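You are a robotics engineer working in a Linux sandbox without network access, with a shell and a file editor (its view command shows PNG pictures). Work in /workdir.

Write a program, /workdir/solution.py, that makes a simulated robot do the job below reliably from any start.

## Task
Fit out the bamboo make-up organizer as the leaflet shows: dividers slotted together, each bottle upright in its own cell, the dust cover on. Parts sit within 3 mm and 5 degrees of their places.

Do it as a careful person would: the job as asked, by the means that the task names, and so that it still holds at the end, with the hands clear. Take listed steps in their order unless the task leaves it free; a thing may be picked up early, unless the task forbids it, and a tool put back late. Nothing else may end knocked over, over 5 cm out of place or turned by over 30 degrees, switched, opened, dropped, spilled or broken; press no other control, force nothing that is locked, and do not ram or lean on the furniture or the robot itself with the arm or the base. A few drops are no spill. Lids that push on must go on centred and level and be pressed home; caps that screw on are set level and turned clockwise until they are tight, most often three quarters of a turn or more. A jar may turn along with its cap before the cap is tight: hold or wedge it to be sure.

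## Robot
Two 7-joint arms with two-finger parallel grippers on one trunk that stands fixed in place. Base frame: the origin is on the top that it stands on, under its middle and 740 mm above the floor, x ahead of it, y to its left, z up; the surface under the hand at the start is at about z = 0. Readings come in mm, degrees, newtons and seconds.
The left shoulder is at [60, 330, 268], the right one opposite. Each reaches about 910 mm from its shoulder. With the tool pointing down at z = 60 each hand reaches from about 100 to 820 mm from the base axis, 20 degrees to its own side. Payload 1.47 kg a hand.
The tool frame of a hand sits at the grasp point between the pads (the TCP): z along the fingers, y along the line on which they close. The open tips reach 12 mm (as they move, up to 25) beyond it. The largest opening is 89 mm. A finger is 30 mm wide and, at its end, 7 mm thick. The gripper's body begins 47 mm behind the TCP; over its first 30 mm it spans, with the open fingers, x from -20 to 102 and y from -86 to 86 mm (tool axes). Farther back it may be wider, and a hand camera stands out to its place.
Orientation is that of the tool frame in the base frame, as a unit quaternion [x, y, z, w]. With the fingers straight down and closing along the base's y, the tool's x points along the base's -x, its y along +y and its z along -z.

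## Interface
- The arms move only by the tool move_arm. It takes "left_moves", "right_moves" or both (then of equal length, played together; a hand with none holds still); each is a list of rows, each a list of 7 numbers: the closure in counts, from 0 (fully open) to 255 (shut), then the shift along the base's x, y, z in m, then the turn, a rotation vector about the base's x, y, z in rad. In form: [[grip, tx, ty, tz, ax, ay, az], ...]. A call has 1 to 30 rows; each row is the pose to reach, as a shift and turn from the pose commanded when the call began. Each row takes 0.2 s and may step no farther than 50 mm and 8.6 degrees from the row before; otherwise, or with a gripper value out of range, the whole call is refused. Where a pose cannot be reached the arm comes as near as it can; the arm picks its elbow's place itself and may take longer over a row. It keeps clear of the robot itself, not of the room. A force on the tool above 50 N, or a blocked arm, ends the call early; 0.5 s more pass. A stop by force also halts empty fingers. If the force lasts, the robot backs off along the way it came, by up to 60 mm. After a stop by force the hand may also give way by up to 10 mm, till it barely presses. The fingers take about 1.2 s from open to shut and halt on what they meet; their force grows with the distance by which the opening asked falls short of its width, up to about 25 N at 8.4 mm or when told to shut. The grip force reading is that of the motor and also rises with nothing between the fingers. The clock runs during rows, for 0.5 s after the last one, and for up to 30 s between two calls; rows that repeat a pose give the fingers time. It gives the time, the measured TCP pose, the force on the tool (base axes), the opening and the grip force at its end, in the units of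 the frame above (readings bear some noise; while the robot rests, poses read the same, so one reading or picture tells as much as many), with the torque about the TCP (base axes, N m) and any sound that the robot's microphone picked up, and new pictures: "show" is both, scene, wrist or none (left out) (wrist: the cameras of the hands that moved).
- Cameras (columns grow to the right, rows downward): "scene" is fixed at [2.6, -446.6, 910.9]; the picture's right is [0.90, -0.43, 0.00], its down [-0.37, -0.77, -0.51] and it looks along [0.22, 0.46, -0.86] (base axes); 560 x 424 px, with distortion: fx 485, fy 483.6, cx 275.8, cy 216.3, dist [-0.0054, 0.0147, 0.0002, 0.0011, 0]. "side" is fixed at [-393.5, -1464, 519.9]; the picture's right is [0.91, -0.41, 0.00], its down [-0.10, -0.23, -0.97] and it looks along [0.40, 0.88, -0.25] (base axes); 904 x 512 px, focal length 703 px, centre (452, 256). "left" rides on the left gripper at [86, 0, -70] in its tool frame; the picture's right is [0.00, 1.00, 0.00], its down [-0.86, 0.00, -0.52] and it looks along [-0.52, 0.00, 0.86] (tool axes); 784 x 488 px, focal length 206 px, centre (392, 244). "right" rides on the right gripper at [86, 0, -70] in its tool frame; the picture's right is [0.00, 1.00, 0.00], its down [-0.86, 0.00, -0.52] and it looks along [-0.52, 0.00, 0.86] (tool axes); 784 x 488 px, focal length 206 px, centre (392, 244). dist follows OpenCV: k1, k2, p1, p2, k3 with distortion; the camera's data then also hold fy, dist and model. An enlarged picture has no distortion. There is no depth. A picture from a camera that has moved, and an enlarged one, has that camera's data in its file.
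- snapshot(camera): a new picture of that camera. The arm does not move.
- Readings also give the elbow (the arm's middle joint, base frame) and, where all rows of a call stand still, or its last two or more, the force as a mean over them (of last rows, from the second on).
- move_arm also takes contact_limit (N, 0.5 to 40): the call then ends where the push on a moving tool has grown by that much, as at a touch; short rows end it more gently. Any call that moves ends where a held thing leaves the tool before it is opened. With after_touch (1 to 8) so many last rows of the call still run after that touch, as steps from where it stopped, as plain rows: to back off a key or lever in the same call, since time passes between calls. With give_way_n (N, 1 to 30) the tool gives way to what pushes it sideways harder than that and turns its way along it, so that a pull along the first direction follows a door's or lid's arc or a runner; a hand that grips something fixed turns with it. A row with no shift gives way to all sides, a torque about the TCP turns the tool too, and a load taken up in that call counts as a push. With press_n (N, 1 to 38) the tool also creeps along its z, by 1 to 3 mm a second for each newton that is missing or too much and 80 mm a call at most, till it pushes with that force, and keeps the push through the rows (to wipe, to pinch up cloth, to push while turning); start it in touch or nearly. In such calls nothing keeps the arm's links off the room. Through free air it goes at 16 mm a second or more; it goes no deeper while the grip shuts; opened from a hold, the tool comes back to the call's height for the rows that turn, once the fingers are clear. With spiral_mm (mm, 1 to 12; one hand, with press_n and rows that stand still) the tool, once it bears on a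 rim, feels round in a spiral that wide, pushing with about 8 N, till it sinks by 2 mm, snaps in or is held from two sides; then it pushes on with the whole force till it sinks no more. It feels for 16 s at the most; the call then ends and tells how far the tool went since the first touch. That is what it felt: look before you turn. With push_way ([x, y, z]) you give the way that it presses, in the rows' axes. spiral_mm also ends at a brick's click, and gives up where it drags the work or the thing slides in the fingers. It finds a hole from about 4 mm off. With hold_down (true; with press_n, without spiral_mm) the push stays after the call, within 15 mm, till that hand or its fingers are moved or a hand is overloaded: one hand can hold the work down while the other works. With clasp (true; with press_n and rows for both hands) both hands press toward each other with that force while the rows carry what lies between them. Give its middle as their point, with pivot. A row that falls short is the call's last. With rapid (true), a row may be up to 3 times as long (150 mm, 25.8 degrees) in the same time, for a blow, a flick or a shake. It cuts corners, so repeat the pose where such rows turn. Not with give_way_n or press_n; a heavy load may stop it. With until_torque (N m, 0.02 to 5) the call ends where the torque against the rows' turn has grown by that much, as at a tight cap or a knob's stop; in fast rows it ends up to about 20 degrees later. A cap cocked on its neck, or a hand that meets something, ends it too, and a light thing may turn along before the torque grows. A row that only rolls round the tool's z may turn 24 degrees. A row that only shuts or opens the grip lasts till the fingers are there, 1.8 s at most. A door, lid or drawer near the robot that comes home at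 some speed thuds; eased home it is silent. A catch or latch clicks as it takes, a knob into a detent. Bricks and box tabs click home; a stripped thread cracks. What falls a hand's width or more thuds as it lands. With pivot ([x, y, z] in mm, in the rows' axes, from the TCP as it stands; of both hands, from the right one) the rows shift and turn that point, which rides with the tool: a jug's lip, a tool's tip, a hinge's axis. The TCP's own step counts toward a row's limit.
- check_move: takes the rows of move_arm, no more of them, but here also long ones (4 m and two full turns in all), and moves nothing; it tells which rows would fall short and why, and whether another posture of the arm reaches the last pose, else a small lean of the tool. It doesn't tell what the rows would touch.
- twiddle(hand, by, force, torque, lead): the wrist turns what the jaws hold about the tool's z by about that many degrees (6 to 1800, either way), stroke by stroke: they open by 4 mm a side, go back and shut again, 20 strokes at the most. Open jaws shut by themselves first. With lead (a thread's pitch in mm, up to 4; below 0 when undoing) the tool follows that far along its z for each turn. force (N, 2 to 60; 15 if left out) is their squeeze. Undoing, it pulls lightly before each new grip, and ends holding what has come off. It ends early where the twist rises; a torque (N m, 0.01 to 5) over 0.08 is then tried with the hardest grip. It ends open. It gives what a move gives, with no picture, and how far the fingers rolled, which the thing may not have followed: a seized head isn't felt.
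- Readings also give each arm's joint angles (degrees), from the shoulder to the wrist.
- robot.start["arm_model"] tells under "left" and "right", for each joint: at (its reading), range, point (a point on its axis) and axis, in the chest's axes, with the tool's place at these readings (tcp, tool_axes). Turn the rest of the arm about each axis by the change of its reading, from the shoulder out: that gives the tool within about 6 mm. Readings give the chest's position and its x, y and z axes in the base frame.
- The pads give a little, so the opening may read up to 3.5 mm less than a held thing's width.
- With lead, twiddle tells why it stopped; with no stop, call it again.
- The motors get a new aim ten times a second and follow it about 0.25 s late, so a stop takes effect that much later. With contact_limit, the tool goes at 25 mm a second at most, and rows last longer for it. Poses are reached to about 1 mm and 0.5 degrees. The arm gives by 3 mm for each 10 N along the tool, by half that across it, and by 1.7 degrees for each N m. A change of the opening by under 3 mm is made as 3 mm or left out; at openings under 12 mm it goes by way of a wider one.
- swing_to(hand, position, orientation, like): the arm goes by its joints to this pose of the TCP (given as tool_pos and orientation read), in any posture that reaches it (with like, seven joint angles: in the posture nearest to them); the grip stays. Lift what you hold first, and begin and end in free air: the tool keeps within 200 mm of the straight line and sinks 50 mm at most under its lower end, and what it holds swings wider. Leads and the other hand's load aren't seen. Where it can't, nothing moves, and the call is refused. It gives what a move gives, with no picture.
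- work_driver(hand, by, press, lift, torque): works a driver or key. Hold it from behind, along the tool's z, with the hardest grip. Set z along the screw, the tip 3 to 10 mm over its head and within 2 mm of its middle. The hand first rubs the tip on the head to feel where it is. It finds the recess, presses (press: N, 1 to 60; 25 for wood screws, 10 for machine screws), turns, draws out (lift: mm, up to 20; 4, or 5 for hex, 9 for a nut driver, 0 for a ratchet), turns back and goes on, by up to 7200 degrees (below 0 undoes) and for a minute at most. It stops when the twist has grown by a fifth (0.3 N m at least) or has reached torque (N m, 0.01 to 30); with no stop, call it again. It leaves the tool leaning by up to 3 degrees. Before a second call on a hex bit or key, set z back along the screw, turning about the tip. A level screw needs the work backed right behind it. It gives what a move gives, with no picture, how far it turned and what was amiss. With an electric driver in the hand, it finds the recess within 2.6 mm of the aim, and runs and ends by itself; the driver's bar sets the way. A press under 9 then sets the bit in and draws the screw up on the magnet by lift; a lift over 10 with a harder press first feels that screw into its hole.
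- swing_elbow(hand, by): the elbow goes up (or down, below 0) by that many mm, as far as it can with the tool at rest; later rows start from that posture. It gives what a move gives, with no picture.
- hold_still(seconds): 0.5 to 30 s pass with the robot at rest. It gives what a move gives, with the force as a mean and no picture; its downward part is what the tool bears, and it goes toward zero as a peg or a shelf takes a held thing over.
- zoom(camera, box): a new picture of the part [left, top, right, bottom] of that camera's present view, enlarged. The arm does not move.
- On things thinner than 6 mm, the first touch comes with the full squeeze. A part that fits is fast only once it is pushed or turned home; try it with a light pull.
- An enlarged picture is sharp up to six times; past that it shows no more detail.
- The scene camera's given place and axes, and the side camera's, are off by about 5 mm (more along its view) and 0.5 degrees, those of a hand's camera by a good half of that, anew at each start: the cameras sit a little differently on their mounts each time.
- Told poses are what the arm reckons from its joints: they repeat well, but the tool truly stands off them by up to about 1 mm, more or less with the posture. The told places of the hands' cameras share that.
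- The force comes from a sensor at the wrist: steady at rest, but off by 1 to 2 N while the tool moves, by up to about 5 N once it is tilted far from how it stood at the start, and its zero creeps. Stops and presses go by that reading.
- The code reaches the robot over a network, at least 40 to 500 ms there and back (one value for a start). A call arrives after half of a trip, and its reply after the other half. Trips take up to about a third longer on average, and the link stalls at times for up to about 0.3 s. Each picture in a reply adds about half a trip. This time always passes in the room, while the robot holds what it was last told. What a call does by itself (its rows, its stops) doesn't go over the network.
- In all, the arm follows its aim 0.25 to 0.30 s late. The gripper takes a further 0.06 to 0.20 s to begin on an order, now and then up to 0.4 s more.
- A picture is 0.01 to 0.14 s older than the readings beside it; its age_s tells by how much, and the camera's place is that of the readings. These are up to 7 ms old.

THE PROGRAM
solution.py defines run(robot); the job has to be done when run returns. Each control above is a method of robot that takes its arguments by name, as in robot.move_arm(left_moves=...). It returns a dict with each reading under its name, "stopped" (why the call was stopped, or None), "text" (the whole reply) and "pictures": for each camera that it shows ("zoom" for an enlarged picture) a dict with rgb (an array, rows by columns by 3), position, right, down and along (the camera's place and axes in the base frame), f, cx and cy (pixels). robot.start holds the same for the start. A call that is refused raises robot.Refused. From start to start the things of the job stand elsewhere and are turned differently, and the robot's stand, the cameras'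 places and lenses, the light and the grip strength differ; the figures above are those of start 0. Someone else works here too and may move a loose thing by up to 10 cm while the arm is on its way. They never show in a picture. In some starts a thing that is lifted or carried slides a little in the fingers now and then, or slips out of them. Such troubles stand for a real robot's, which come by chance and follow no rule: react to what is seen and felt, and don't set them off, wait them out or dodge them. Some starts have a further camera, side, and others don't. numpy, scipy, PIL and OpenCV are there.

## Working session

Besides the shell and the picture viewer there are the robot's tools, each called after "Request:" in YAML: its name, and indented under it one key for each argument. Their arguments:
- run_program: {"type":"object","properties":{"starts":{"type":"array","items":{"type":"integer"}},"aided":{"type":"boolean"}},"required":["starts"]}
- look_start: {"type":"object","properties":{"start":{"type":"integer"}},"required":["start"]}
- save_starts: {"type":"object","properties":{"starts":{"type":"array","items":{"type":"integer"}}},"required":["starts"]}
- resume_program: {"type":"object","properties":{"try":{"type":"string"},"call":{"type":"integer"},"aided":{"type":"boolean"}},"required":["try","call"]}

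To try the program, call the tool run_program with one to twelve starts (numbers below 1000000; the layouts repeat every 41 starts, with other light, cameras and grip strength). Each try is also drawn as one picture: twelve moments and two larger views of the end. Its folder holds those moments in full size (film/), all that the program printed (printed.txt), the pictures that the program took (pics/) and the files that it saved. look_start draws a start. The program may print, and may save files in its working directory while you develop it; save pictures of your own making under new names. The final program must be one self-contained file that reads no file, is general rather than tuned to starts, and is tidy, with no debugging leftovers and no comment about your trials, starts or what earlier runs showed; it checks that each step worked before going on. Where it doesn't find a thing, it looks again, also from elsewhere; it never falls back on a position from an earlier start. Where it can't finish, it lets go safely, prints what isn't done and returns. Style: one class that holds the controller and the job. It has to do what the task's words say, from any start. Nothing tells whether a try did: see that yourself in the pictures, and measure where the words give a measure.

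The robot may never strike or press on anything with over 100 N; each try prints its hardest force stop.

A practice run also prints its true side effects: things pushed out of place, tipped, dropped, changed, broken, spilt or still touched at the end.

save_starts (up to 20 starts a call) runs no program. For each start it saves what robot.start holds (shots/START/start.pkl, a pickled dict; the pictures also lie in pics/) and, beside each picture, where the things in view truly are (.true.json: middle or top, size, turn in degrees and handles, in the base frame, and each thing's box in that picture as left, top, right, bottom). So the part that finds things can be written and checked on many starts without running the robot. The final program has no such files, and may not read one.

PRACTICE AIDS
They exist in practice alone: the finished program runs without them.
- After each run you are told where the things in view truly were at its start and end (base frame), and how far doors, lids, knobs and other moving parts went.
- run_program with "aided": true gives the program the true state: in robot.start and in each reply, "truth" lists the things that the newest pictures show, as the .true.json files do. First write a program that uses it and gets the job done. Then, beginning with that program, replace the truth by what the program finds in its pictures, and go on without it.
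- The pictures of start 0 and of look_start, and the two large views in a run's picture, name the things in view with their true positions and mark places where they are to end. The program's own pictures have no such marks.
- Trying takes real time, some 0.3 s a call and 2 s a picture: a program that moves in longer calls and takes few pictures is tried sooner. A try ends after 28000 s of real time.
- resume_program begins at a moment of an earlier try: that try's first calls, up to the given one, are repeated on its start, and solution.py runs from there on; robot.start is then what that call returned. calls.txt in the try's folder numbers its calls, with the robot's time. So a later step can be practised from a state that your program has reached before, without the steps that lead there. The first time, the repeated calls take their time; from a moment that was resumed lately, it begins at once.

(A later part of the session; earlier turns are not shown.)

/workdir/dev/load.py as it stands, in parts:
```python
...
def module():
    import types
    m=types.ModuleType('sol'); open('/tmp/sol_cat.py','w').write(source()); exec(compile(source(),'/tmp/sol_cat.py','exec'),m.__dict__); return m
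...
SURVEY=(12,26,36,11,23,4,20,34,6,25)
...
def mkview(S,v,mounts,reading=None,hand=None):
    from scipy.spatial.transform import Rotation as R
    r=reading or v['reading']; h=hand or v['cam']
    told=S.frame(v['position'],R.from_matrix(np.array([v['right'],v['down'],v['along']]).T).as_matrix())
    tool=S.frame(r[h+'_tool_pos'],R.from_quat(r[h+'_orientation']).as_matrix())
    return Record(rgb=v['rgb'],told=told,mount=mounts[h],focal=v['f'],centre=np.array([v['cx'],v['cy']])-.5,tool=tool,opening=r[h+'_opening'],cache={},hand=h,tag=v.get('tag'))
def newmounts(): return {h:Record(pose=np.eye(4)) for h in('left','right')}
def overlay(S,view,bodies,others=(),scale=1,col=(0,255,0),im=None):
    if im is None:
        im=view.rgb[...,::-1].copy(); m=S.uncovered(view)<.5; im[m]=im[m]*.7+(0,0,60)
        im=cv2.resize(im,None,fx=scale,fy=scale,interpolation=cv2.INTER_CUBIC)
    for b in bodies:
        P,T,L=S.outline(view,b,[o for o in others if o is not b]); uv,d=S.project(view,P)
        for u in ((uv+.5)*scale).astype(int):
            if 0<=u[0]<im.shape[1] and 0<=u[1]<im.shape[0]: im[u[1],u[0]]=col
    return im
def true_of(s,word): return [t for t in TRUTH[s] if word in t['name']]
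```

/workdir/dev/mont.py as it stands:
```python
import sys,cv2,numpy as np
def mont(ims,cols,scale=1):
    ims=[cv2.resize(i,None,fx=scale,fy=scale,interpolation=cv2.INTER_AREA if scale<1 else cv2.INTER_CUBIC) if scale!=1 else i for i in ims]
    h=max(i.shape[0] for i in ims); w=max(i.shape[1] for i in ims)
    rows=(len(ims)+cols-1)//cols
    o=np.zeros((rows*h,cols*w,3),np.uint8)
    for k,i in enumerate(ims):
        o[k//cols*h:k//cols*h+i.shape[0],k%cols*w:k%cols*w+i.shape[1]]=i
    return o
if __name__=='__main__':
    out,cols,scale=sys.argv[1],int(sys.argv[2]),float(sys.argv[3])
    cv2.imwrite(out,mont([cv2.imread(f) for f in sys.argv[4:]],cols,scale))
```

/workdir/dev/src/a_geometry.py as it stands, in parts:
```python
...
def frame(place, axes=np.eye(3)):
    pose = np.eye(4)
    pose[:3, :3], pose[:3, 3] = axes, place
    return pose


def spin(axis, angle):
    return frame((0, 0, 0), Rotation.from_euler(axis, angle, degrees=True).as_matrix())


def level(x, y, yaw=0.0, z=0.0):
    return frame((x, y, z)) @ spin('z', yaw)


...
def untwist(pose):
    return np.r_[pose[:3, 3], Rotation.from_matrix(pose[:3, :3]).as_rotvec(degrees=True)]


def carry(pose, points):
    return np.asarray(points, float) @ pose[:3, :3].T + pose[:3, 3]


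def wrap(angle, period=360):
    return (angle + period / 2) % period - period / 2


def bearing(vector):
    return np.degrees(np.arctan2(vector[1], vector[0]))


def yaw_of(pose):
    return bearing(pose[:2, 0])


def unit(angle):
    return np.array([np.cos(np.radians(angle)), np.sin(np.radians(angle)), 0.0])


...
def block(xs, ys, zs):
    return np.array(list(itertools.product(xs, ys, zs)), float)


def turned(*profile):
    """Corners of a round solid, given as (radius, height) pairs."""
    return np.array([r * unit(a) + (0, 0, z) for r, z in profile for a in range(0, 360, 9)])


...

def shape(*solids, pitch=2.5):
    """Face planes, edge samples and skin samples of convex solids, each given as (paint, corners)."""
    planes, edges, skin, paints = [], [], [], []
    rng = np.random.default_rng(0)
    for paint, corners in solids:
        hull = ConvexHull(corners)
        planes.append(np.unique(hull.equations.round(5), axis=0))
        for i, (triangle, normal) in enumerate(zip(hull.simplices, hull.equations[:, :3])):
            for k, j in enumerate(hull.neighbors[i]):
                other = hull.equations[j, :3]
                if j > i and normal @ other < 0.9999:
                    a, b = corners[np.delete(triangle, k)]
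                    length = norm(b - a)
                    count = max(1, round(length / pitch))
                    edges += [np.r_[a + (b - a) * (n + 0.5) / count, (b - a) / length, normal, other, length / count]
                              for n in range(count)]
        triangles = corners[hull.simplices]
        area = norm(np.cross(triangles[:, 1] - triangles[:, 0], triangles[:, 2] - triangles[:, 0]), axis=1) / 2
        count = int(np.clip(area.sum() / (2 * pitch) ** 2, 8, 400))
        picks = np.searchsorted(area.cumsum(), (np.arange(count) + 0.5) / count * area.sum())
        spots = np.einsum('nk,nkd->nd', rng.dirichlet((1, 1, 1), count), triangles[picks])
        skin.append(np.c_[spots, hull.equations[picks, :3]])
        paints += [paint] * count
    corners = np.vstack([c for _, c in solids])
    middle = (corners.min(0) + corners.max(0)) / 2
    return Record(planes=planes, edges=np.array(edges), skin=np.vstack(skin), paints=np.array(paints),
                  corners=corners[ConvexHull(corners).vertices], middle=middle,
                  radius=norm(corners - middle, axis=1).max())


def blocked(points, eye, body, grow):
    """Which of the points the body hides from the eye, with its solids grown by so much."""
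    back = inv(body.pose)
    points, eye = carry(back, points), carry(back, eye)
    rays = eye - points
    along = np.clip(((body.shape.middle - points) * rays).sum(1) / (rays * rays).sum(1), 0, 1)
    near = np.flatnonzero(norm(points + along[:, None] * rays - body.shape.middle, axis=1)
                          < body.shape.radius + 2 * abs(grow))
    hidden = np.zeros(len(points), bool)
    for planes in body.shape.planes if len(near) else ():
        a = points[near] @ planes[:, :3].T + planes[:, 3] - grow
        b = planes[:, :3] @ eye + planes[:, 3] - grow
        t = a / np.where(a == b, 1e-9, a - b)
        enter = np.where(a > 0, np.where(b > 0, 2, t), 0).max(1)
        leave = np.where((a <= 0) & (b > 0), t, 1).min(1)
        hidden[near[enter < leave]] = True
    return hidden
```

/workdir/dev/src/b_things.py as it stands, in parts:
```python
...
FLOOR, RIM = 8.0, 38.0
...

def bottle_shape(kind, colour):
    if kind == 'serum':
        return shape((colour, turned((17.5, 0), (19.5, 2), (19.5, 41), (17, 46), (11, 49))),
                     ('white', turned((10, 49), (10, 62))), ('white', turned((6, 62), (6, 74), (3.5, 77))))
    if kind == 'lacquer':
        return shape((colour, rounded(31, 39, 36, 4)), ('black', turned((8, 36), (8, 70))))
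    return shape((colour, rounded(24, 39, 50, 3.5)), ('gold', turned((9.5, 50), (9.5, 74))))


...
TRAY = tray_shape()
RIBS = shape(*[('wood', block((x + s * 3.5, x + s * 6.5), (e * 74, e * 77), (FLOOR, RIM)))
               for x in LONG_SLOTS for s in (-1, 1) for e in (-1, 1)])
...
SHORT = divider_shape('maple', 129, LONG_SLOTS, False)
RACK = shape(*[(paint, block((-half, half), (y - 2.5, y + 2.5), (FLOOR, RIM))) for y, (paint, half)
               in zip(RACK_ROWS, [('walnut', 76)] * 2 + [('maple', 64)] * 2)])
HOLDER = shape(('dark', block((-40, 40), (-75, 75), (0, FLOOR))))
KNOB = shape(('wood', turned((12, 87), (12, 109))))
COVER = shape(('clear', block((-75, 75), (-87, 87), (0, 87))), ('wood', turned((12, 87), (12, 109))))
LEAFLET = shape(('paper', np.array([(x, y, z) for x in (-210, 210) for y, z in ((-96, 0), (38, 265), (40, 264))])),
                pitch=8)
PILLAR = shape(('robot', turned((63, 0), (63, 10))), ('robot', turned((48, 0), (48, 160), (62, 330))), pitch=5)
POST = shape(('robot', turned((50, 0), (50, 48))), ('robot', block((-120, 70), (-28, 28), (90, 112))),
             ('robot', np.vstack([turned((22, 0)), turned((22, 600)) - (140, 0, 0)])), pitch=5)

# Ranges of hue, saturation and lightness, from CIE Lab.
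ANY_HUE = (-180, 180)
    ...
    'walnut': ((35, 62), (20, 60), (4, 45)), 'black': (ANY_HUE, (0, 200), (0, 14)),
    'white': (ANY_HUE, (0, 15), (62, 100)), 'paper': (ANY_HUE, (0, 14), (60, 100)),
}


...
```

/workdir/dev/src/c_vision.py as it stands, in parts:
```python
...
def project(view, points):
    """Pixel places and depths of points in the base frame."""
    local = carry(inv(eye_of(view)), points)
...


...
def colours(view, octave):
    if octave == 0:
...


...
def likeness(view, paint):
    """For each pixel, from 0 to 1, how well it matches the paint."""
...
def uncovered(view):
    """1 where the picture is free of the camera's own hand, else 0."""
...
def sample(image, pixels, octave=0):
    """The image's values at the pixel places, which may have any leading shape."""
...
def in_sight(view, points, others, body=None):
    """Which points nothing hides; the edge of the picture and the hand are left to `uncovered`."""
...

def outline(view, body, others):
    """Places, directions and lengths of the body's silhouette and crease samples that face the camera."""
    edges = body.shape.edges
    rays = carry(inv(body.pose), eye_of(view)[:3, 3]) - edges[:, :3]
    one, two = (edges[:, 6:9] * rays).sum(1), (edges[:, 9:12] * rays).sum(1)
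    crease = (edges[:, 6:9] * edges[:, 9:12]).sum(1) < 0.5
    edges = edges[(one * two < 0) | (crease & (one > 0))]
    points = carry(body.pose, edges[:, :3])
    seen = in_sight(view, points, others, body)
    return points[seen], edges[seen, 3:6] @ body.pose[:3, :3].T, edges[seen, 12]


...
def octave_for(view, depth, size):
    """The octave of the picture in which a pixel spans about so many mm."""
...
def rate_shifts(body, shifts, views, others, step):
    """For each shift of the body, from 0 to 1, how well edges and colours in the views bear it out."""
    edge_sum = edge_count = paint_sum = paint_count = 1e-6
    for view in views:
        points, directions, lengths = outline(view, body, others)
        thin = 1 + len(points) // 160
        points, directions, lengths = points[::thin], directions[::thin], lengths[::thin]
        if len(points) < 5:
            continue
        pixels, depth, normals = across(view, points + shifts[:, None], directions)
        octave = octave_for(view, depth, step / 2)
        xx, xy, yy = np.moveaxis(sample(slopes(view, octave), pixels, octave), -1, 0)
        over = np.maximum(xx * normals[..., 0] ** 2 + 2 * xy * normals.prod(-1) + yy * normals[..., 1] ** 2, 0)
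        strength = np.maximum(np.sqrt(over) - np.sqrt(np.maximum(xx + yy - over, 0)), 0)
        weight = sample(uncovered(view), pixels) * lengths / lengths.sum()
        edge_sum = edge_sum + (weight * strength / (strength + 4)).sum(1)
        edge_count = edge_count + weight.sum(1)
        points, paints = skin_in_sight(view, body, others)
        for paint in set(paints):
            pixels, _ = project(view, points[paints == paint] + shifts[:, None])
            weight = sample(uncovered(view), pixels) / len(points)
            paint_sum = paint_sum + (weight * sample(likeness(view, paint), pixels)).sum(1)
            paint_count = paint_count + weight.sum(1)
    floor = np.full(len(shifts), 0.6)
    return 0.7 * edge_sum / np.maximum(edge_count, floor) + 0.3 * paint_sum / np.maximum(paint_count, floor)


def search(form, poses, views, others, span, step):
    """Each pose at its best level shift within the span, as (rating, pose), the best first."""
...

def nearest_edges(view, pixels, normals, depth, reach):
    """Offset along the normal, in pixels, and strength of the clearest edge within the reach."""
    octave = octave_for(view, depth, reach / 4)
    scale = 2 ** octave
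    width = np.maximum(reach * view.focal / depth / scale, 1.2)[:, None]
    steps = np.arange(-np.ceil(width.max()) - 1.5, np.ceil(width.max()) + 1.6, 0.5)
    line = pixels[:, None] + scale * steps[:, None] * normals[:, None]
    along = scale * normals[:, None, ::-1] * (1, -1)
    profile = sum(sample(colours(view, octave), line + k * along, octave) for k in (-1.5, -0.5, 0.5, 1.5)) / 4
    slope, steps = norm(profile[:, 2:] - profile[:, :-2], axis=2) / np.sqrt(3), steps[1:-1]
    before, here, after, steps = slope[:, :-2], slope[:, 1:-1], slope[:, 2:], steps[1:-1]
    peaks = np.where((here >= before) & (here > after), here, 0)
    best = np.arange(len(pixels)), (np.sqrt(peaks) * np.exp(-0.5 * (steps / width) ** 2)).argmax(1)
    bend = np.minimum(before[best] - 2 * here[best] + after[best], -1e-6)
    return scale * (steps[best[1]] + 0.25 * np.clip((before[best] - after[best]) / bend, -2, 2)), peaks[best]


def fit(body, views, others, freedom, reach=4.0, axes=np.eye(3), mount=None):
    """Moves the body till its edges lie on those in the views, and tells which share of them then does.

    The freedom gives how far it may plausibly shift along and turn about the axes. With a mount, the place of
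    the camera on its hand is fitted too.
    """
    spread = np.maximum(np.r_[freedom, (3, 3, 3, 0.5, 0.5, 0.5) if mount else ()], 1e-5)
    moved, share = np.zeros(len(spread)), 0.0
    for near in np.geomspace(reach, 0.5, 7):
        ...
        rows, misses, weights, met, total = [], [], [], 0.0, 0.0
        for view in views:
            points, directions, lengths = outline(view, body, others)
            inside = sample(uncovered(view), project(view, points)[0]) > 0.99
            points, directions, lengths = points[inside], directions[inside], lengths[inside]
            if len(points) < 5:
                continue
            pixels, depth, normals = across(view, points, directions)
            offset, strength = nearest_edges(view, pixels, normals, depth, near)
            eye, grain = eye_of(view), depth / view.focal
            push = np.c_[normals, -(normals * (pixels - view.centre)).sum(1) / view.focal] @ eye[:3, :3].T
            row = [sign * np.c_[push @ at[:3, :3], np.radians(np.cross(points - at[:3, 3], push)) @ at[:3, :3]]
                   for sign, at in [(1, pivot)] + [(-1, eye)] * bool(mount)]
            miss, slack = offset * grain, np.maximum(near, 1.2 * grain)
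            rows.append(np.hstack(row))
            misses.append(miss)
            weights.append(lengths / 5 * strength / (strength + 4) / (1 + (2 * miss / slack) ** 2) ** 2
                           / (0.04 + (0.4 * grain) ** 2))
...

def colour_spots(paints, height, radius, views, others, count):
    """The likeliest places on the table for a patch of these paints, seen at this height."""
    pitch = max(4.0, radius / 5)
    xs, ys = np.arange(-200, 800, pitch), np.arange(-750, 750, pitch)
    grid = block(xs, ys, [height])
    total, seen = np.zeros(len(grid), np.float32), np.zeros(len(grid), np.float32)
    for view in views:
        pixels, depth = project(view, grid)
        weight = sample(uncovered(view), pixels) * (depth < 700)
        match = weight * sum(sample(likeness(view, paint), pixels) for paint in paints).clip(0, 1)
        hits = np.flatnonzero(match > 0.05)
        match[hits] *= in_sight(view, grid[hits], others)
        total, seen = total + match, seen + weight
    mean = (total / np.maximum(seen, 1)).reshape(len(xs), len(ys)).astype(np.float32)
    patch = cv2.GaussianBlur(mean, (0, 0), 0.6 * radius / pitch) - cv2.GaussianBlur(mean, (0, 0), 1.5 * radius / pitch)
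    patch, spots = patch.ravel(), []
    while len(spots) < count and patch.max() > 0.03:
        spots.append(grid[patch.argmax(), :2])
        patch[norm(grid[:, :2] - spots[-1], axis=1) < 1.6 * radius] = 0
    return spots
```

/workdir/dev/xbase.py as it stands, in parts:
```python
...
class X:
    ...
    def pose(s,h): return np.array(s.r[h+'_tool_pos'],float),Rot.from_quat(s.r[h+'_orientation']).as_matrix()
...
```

View /tmp/m.png

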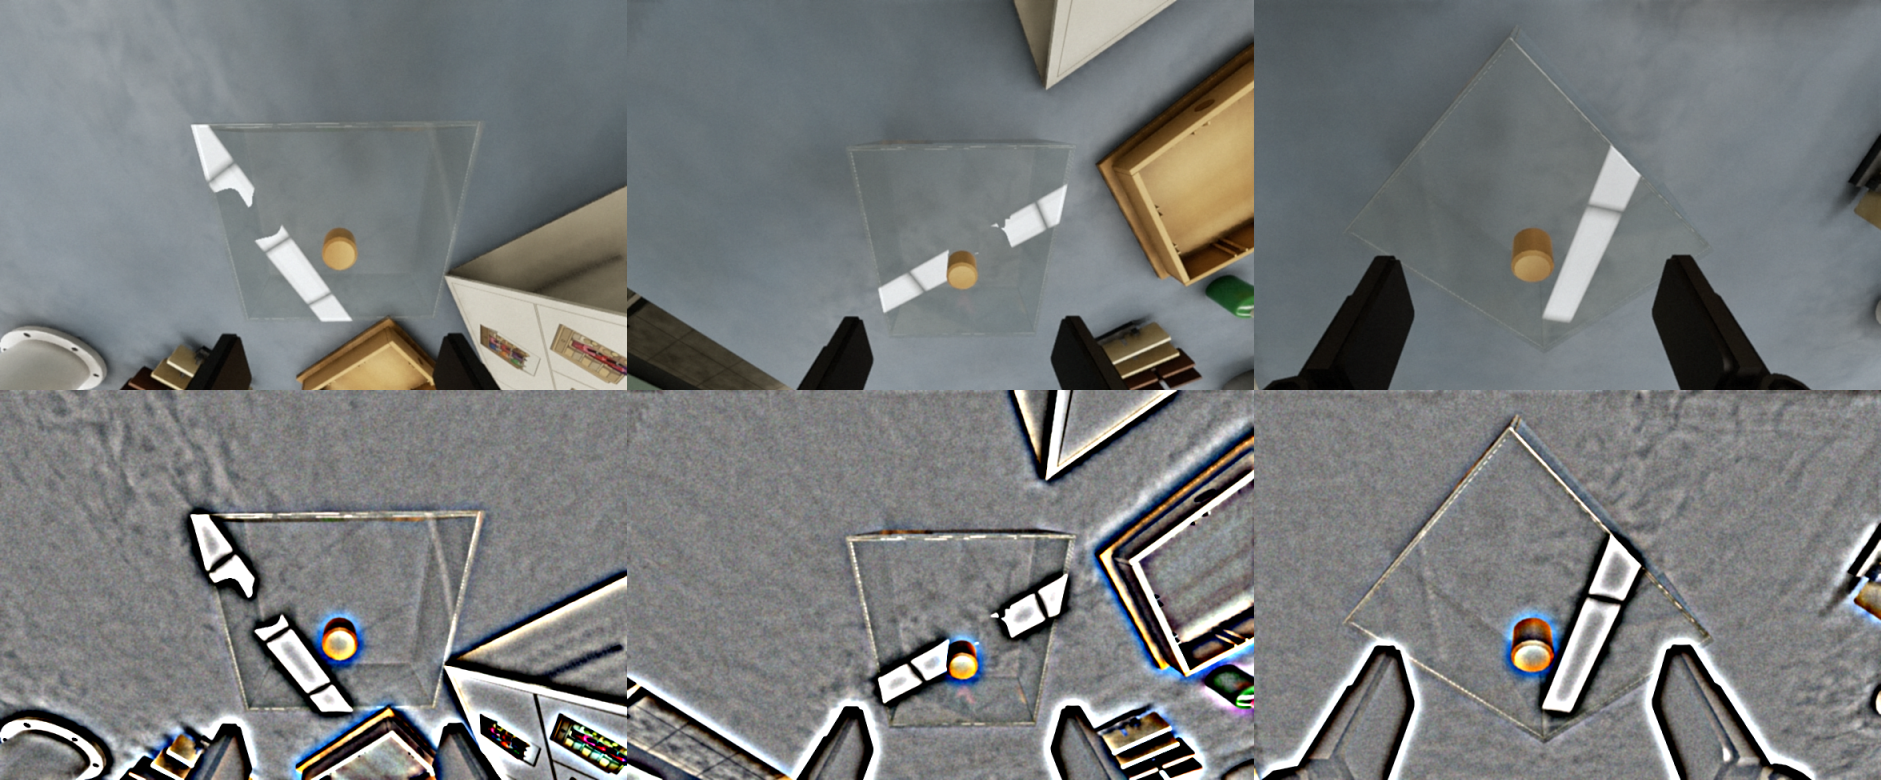

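```bash
cd /workdir; python3 - <<'E'
import re
p='dev/src/a_geometry.py'; s=open(p).read()
a=s.index('def shape('); b=s.index('def blocked(')
s=s[:a]+'''def shape(*solids, pitch=2.5):
    """Face planes and samples of edges and skin, for convex solids that are each given as (paint, corners).

    An edge sample holds its place, its direction, the normals of its two faces, its length, and whether it shows
    as a bright line rather than as a step. Clear solids hide nothing, and only a seam's edges show.
    """
    planes, edges, skin, paints, cloud = [], [], [], [], []
    rng = np.random.default_rng(0)
    for paint, corners in solids:
        hull, own = ConvexHull(corners), []
        for i, (triangle, normal) in enumerate(zip(hull.simplices, hull.equations[:, :3])):
            for k, j in enumerate(hull.neighbors[i]):
                other = hull.equations[j, :3]
                if j > i and normal @ other < 0.9999:
                    a, b = corners[np.delete(triangle, k)]
                    length = norm(b - a)
                    count = max(1, round(length / pitch))
                    own += [[*(a + (b - a) * (n + 0.5) / count), *(b - a) / length, *normal, *other, length / count,
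                             paint == 'seam'] for n in range(count)]
        triangles = corners[hull.simplices]
        area = norm(np.cross(triangles[:, 1] - triangles[:, 0], triangles[:, 2] - triangles[:, 0]), axis=1) / 2
        picks = rng.choice(len(area), int(area.sum() / pitch ** 2) + 1, p=area / area.sum())
        spots = np.einsum('nk,nkd->nd', rng.dirichlet((1, 1, 1), len(picks)), triangles[picks])
        cloud += [np.array(own)[:, :3], spots]
        if paint != 'clear':
            edges += own
        if paint not in ('clear', 'seam'):
            planes.append(np.unique(hull.equations.round(5), axis=0))
            skin.append(np.c_[spots, hull.equations[picks, :3]][::4])
            paints += [paint] * len(skin[-1])
    corners, cloud = np.vstack([c for _, c in solids]), np.vstack(cloud)
    low, high = corners.min(0), corners.max(0)
    return Record(planes=planes, edges=np.array(edges), skin=np.vstack(skin), paints=np.array(paints),
                  cloud=cloud[np.unique(cloud // (2 * pitch), axis=0, return_index=True)[1]],
                  box=np.array([low, high]), corners=block(*zip(low, high)), middle=(low + high) / 2,
                  radius=norm(high - low) / 2)


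def gap_to(boxes, points):
    """The least distance between boxes, each given as its lower and upper corner, and points."""
    outside = np.maximum(np.maximum(boxes[:, None, 0] - points, points - boxes[:, None, 1]), 0)
    return np.sqrt((outside ** 2).sum(2).min(initial=1e4))


'''+s[b:]
s=s.replace('''def unit(angle):''','''def raised(pose, height):
    return frame((0, 0, height)) @ pose


def unit(angle):''')
open(p,'w').write(s)

p='dev/src/b_things.py'; s=open(p).read()
a=s.index("RACK = shape("); b=s.index("PILLAR = ")
s=s[:a]+'''HOLDER = shape(('dark', block((-40, 40), (-75, 75), (0, FLOOR))))
KNOB = shape(('wood', turned((12, 87), (12, 109))))
COVER = shape(('wood', turned((12, 87), (12, 109))), ('clear', block((-75, 75), (-87, 87), (0, 87))),
              ('seam', block((-73.7, 73.7), (-85.7, 85.7), (84.5, 84.51))))
SHEET = shape(('paper', np.array([(x, y, z) for x in (-210, 210) for y, z in ((-96, 0), (38, 265), (40, 264))])),
              pitch=8)
LEAFLET = shape(('paper', np.array([(x, y, z) for x in (-210, 210) for y, z in ((-96, 0), (38, 265), (97, 0))])),
                pitch=5)
WALL_BEHIND_LEAFLET = 125
'''+s[b:]
s=s.replace("""'paper': (ANY_HUE, (0, 14), (60, 100)),
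""","""'paper': (ANY_HUE, (0, 14), (60, 100)),
    'table': (ANY_HUE, (0, 7), (25, 66)),
""")
s=s.replace('''def bottle_shape(''','''def rack_shape(dividers):
    """The dividers that stand in the holder, as one shape."""
    return shape(*[(d.paint, d.shape.corners + (0, d.rack_row, FLOOR)) for d in dividers])


def bottle_shape(''')
s+='''
def pointing_down(heading, tilt=0.0):
    """The tool's axes with its camera toward the heading; a tilt above 0 lifts the camera."""
    return spin('z', heading) @ spin('x', 180) @ spin('y', tilt)


def heading_of(tool):
    return bearing(tool[:2, 1]) + 90


def wrist_of(tool):
    return carry(tool, (0, 0, -247))

'''
open(p,'w').write(s)

p='dev/src/c_vision.py'; s=open(p).read()
s=s.replace('''    """Places, directions and lengths of the body's silhouette and crease samples that face the camera."""''','''    """Places, directions, lengths and line flags of the body's silhouette and crease samples in sight."""''')
s=s.replace("edges[seen, 3:6] @ body.pose[:3, :3].T, edges[seen, 12]","edges[seen, 3:6] @ body.pose[:3, :3].T, edges[seen, 12], edges[seen, 13] > 0")
s=s.replace('''        points, directions, lengths = outline(view, body, others)
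        thin = 1 + len(points) // 160
        points, directions, lengths = points[::thin], directions[::thin], lengths[::thin]
''','''        samples = outline(view, body, others)
        points, directions, lengths, lines = (s[::1 + len(s) // 160] for s in samples)
''')
s=s.replace('''        weight = sample(uncovered(view), pixels) * lengths / lengths.sum()
''','''        if lines.any():
            octave = octave_for(view, depth, 1.2)
            left, mid, right = (sample(colours(view, octave), pixels + k * 2 ** octave * normals, octave).mean(-1)
                                for k in (-2, 0, 2))
            strength = np.where(lines, 2 * np.maximum(mid - np.maximum(left, right), 0), strength)
        weight = sample(uncovered(view), pixels) * lengths / lengths.sum()
''')
a=s.index('def nearest_edges('); b=s.index('def fit(')
s=s[:a]+'''def nearest_edges(view, pixels, normals, depth, reach, lines):
    """Offset along the normal, in pixels, and strength of the clearest step, or bright line, within the reach."""
    octave = octave_for(view, depth, 1.2 if lines else reach / 4)
    scale = 2 ** octave
    width = np.maximum(reach * view.focal / depth / scale, 1.2)[:, None]
    steps = np.arange(-np.ceil(width.max()) - 3, np.ceil(width.max()) + 3.1, 0.5)
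    line = pixels[:, None] + scale * steps[:, None] * normals[:, None]
    along = scale * normals[:, None, ::-1] * (1, -1)
    profile = sum(sample(colours(view, octave), line + k * along, octave) for k in (-1.5, -0.5, 0.5, 1.5)) / 4
    if lines:
        grey = profile.mean(2)
        answer = np.maximum(grey[:, 4:-4] - np.maximum(grey[:, :-8], grey[:, 8:]), 0)
    else:
        answer = norm(profile[:, 5:-3] - profile[:, 3:-5], axis=2) / np.sqrt(3)
    before, here, after, steps = answer[:, :-2], answer[:, 1:-1], answer[:, 2:], steps[5:-5]
    peaks = np.where((here >= before) & (here > after), here, 0)
    best = np.arange(len(pixels)), (np.sqrt(peaks) * np.exp(-0.5 * (steps / width) ** 2)).argmax(1)
    bend = np.minimum(before[best] - 2 * here[best] + after[best], -1e-6)
    return scale * (steps[best[1]] + 0.25 * np.clip((before[best] - after[best]) / bend, -2, 2)), peaks[best]


'''+s[b:]
s=s.replace('''            points, directions, lengths = outline(view, body, others)
            inside = sample(uncovered(view), project(view, points)[0]) > 0.99
            points, directions, lengths = points[inside], directions[inside], lengths[inside]
''','''            samples = outline(view, body, others)
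            inside = sample(uncovered(view), project(view, samples[0])[0]) > 0.99
            points, directions, lengths, lines = (s[inside] for s in samples)
''')
s=s.replace('''            offset, strength = nearest_edges(view, pixels, normals, depth, near)
''','''            offset, strength = nearest_edges(view, pixels, normals, depth, near, False)
            if lines.any():
                offset, strength = np.where(lines, nearest_edges(view, pixels, normals, depth, near, True),
                                            (offset, strength))
''')
a=s.index('def colour_spots(')
s=s[:a]+'''def paint_map(paint, grid, views, others):
    """The mean likeness to the paint at points, over the views that cover them."""
    total, seen = np.zeros(len(grid), np.float32), np.zeros(len(grid), np.float32)
    for view in views:
        pixels, depth = project(view, grid)
        weight = sample(uncovered(view), pixels) * (depth < 700)
        match = weight * sample(likeness(view, paint), pixels)
        hits = np.flatnonzero(match > 0.05)
        match[hits] *= in_sight(view, grid[hits], others)
        total, seen = total + match, seen + weight
    return total / np.maximum(seen, 1)


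def table_outline(views):
    """The convex outline of the table top."""
    xs, ys = np.arange(-300, 900, 10), np.arange(-800, 800, 10)
    grid = block(xs, ys, [0])
    mask = (paint_map('table', grid, views, []) > 0.7).reshape(len(xs), len(ys)).astype(np.uint8)
    _, labels = cv2.connectedComponents(cv2.morphologyEx(mask, cv2.MORPH_OPEN, np.ones((5, 5))))
    top = labels.ravel() == 1 + np.bincount(labels.ravel(), minlength=2)[1:].argmax()
    return ConvexHull(grid[top, :2]).equations


def within(outline_planes, points, margin):
    return (points[..., :2] @ outline_planes[:, :2].T + outline_planes[:, 2]).max(-1) < -margin


def colour_spots(paint, height, radius, views, others, table, count):
    """The likeliest places on the table for a patch of this paint, seen at this height."""
    pitch = max(4.0, radius / 5)
    xs, ys = np.arange(-200, 800, pitch), np.arange(-750, 750, pitch)
    grid = block(xs, ys, [height])
    mean = (paint_map(paint, grid, views, others) * within(table, grid, 35)).reshape(len(xs), len(ys))
    near, far = (cv2.GaussianBlur(mean, (0, 0), k * radius / pitch) for k in (0.6, 1.5))
    patch, spots = (near - far).ravel(), []
    while len(spots) < count and patch.max() > 0.02:
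        spots.append(grid[patch.argmax(), :2])
        patch[norm(grid[:, :2] - spots[-1], axis=1) < 1.6 * radius] = 0
    return spots


def best_views(views, place, others, count=3):
    """The views that show the surroundings of a place most fully and finely."""
    points, rated = place + block((-20, 20), (-20, 20), (0, 25)), []
    for view in views:
        pixels, depth = project(view, points)
        share = (sample(uncovered(view), pixels) * in_sight(view, points, others)).mean()
        if share > 0.3:
            rated.append((share ** 2 * min(view.focal / depth.mean(), 2), view))
    return [view for _, view in sorted(rated, key=lambda pair: -pair[0])[:count]]


def rating(body, views, others):
    return rate_shifts(body, np.zeros((1, 3)), views, others, 3)[0]

'''
open(p,'w').write(s)
p='dev/load.py'; s=open(p).read()
s=s.replace("P,T,L=S.outline(view,b,[o for o in others if o is not b])","P=S.outline(view,b,[o for o in others if o is not b])[0]")
open(p,'w').write(s)
E
cat > dev/c6.py <<'E'
import sys,time; sys.path.insert(0,'/workdir/dev')
from load import *
from mont import mont
t0=time.time(); S=module(); globals().update(S.__dict__); print('import',time.time()-t0, len(TRAY.cloud),len(COVER.cloud),len(LEAFLET.cloud),len(POST.cloud),len(PILLAR.cloud))
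L=pickle.load(open('runs/006_start0/log.pkl','rb')); M=newmounts()
V=[mkview(S,v,M) for v in L]
b=Record(shape=TRAY,pose=level(439,53,101))
print(fit(b,V[:6],[],(8,8,0,0,0,8),5,mount=M['left']),b.pose[:3,3],yaw_of(b.pose),untwist(M['left'].pose))
print(fit(b,V[:6],[],(8,8,0,0,0,8),1.5,mount=M['left']),b.pose[:3,3],yaw_of(b.pose),untwist(M['left'].pose))
for v in V[:6]:
    c=Record(shape=TRAY,pose=b.pose@level(1,1,.5)); q=fit(c,[v],[],(8,8,0,0,0,8),3); print('%.2f'%q,untwist(inv(b.pose)@c.pose)[[0,1,5]],[ '%.2f'%rate_shifts(Record(shape=RIBS,pose=b.pose@spin('z',a)),np.zeros((1,3)),[v],[],1.5)[0] for a in(0,180)])
ims=[]
for v in V[17:20]:
    k=Record(shape=KNOB,pose=level(527,297)); q=fit(k,[v],[],(8,8,0,0,0,0),3)
    F=search(COVER,[k.pose@spin('z',a) for a in range(0,180)],[v],[],1,1)
    c=Record(shape=COVER,pose=F[0][1]); q2=fit(c,[v],[],(8,8,0,0,0,8),2); p=c.pose.copy()
    d=Record(shape=COVER,pose=p); q3=fit(d,[v],[],(3,3,3,3,3,3),2)
    print('knob %.2f'%q,k.pose[:2,3],[(round(yaw_of(p)),round(r,2)) for r,p in F[:6]],'%.2f'%q2,c.pose[:2,3],'%.2f'%yaw_of(c.pose),'free',untwist(inv(p)@d.pose))
    ims.append(overlay(S,v,[c],scale=1.2))
for s in SURVEY:
    L=pickle.load(open(f'/workdir/runs/010_start{s}/log.pkl','rb')); M=newmounts(); W=[mkview(S,v,M) for v in L][2:]
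    t=true_of(s,'cover')[0]; tb=table_outline(W)
    out=[]
    for v in best_views(W,np.array([*t['centre'][:2],87]),[]):
        k=Record(shape=KNOB,pose=level(*t['centre'][:2])); q=fit(k,[v],[],(8,8,0,0,0,0),5)
        F=search(COVER,[k.pose@spin('z',a) for a in range(0,180,2)],[v],[],2,2)
        out.append('%d:%.2f/%.2f'%(wrap(yaw_of(F[0][1])-t['yaw'],180),F[0][0],F[8][0]))
    print(s,out,np.round(-tb[np.argmax(tb[:,:2]@np.array([[1,0],[-1,0],[0,1],[0,-1]]).T,0),2]))
cv2.imwrite('/tmp/m.png',mont(ims[:2],2,1))
E
python3 dev/c6.py
```

```text
import 0.5958292484283447 3923 5712 3927 1664 1743Traceback (most recent call last):
  File "/workdir/dev/c6.py", line 6, in <module>
    V=[mkview(S,v,M) for v in L]
       ~~~~~~^^^^^^^
  File "/workdir/dev/load.py", line 14, in mkview
    tool=S.frame(r[h+'_tool_pos'],R.from_quat(r[h+'_orientation']).as_matrix())
                 ~^^^^^^^^^^^^^^^
KeyError: 'scene_tool_pos'
```

```bash
cd /workdir; sed -i 's/^V=\[mkview(S,v,M) for v in L\]/V=[mkview(S,v,M) for v in L[:20] if v["cam"] in M]/' dev/c6.py; python3 dev/c6.py
```

```text
import 0.4951348304748535 3923 5712 3927 1664 1743
0.9233992807540511 [438.65  53.57   0.  ] 100.8204549743004 [-1.66 -0.52  0.45 -0.03  0.45  0.23]
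0.9232078911619229 [438.66  53.57   0.  ] 100.81571645686307 [-1.66 -0.52  0.46 -0.03  0.45  0.24]
0.96 [ 0.03 -0.01 -0.06] ['0.58', '0.21']
0.93 [ 0.04 -0.15  0.03] ['0.50', '0.17']
0.95 [-0.02  0.12  0.02] ['0.54', '0.20']
0.95 [0.07 0.08 0.05] ['0.66', '0.32']
0.89 [0.17 0.02 0.03] ['0.49', '0.20']
0.89 [-0.24  0.04  0.03] ['0.51', '0.27']
12 ['0:0.56/0.46', '0:0.61/0.40', '-2:0.51/0.42'] [750. 130. 770. 620.]
26 ['0:0.53/0.40', '0:0.55/0.36', '0:0.57/0.38'] [660. 230. 670. 730.]
36 ['0:0.50/0.41', '1:0.50/0.39', '0:0.51/0.39'] [760. 130. 660. 340.]
11 ['0:0.46/0.40'] [750. 130. 660. 730.]
23 ['0:0.53/0.46', '1:0.44/0.37', '1:0.44/0.37'] [810.  80. 790. 580.]
4 ['0:0.49/0.40', '0:0.55/0.39', '0:0.60/0.47'] [790.  80. 720. 680.]
20 ['0:0.55/0.36', '0:0.49/0.36', '0:0.55/0.32'] [ 430.   40. -130.  580.]
34 ['0:0.53/0.42', '0:0.48/0.37', '-1:0.50/0.40'] [740. 130. 720.  60.]
6 ['0:0.67/0.44', '0:0.42/0.37', '0:0.45/0.36'] [780.  80. 790. 530.]
25 ['0:0.53/0.38', '0:0.56/0.40', '0:0.53/0.40'] [710. 190. 720. 670.]Traceback (most recent call last):
  File "/workdir/dev/c6.py", line 29, in <module>
    cv2.imwrite('/tmp/m.png',mont(ims[:2],2,1))
                             ~~~~^^^^^^^^^^^^^
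  File "/workdir/dev/mont.py", line 4, in mont
    h=max(i.shape[0] for i in ims); w=max(i.shape[1] for i in ims)
ValueError: max() iterable argument is empty
```

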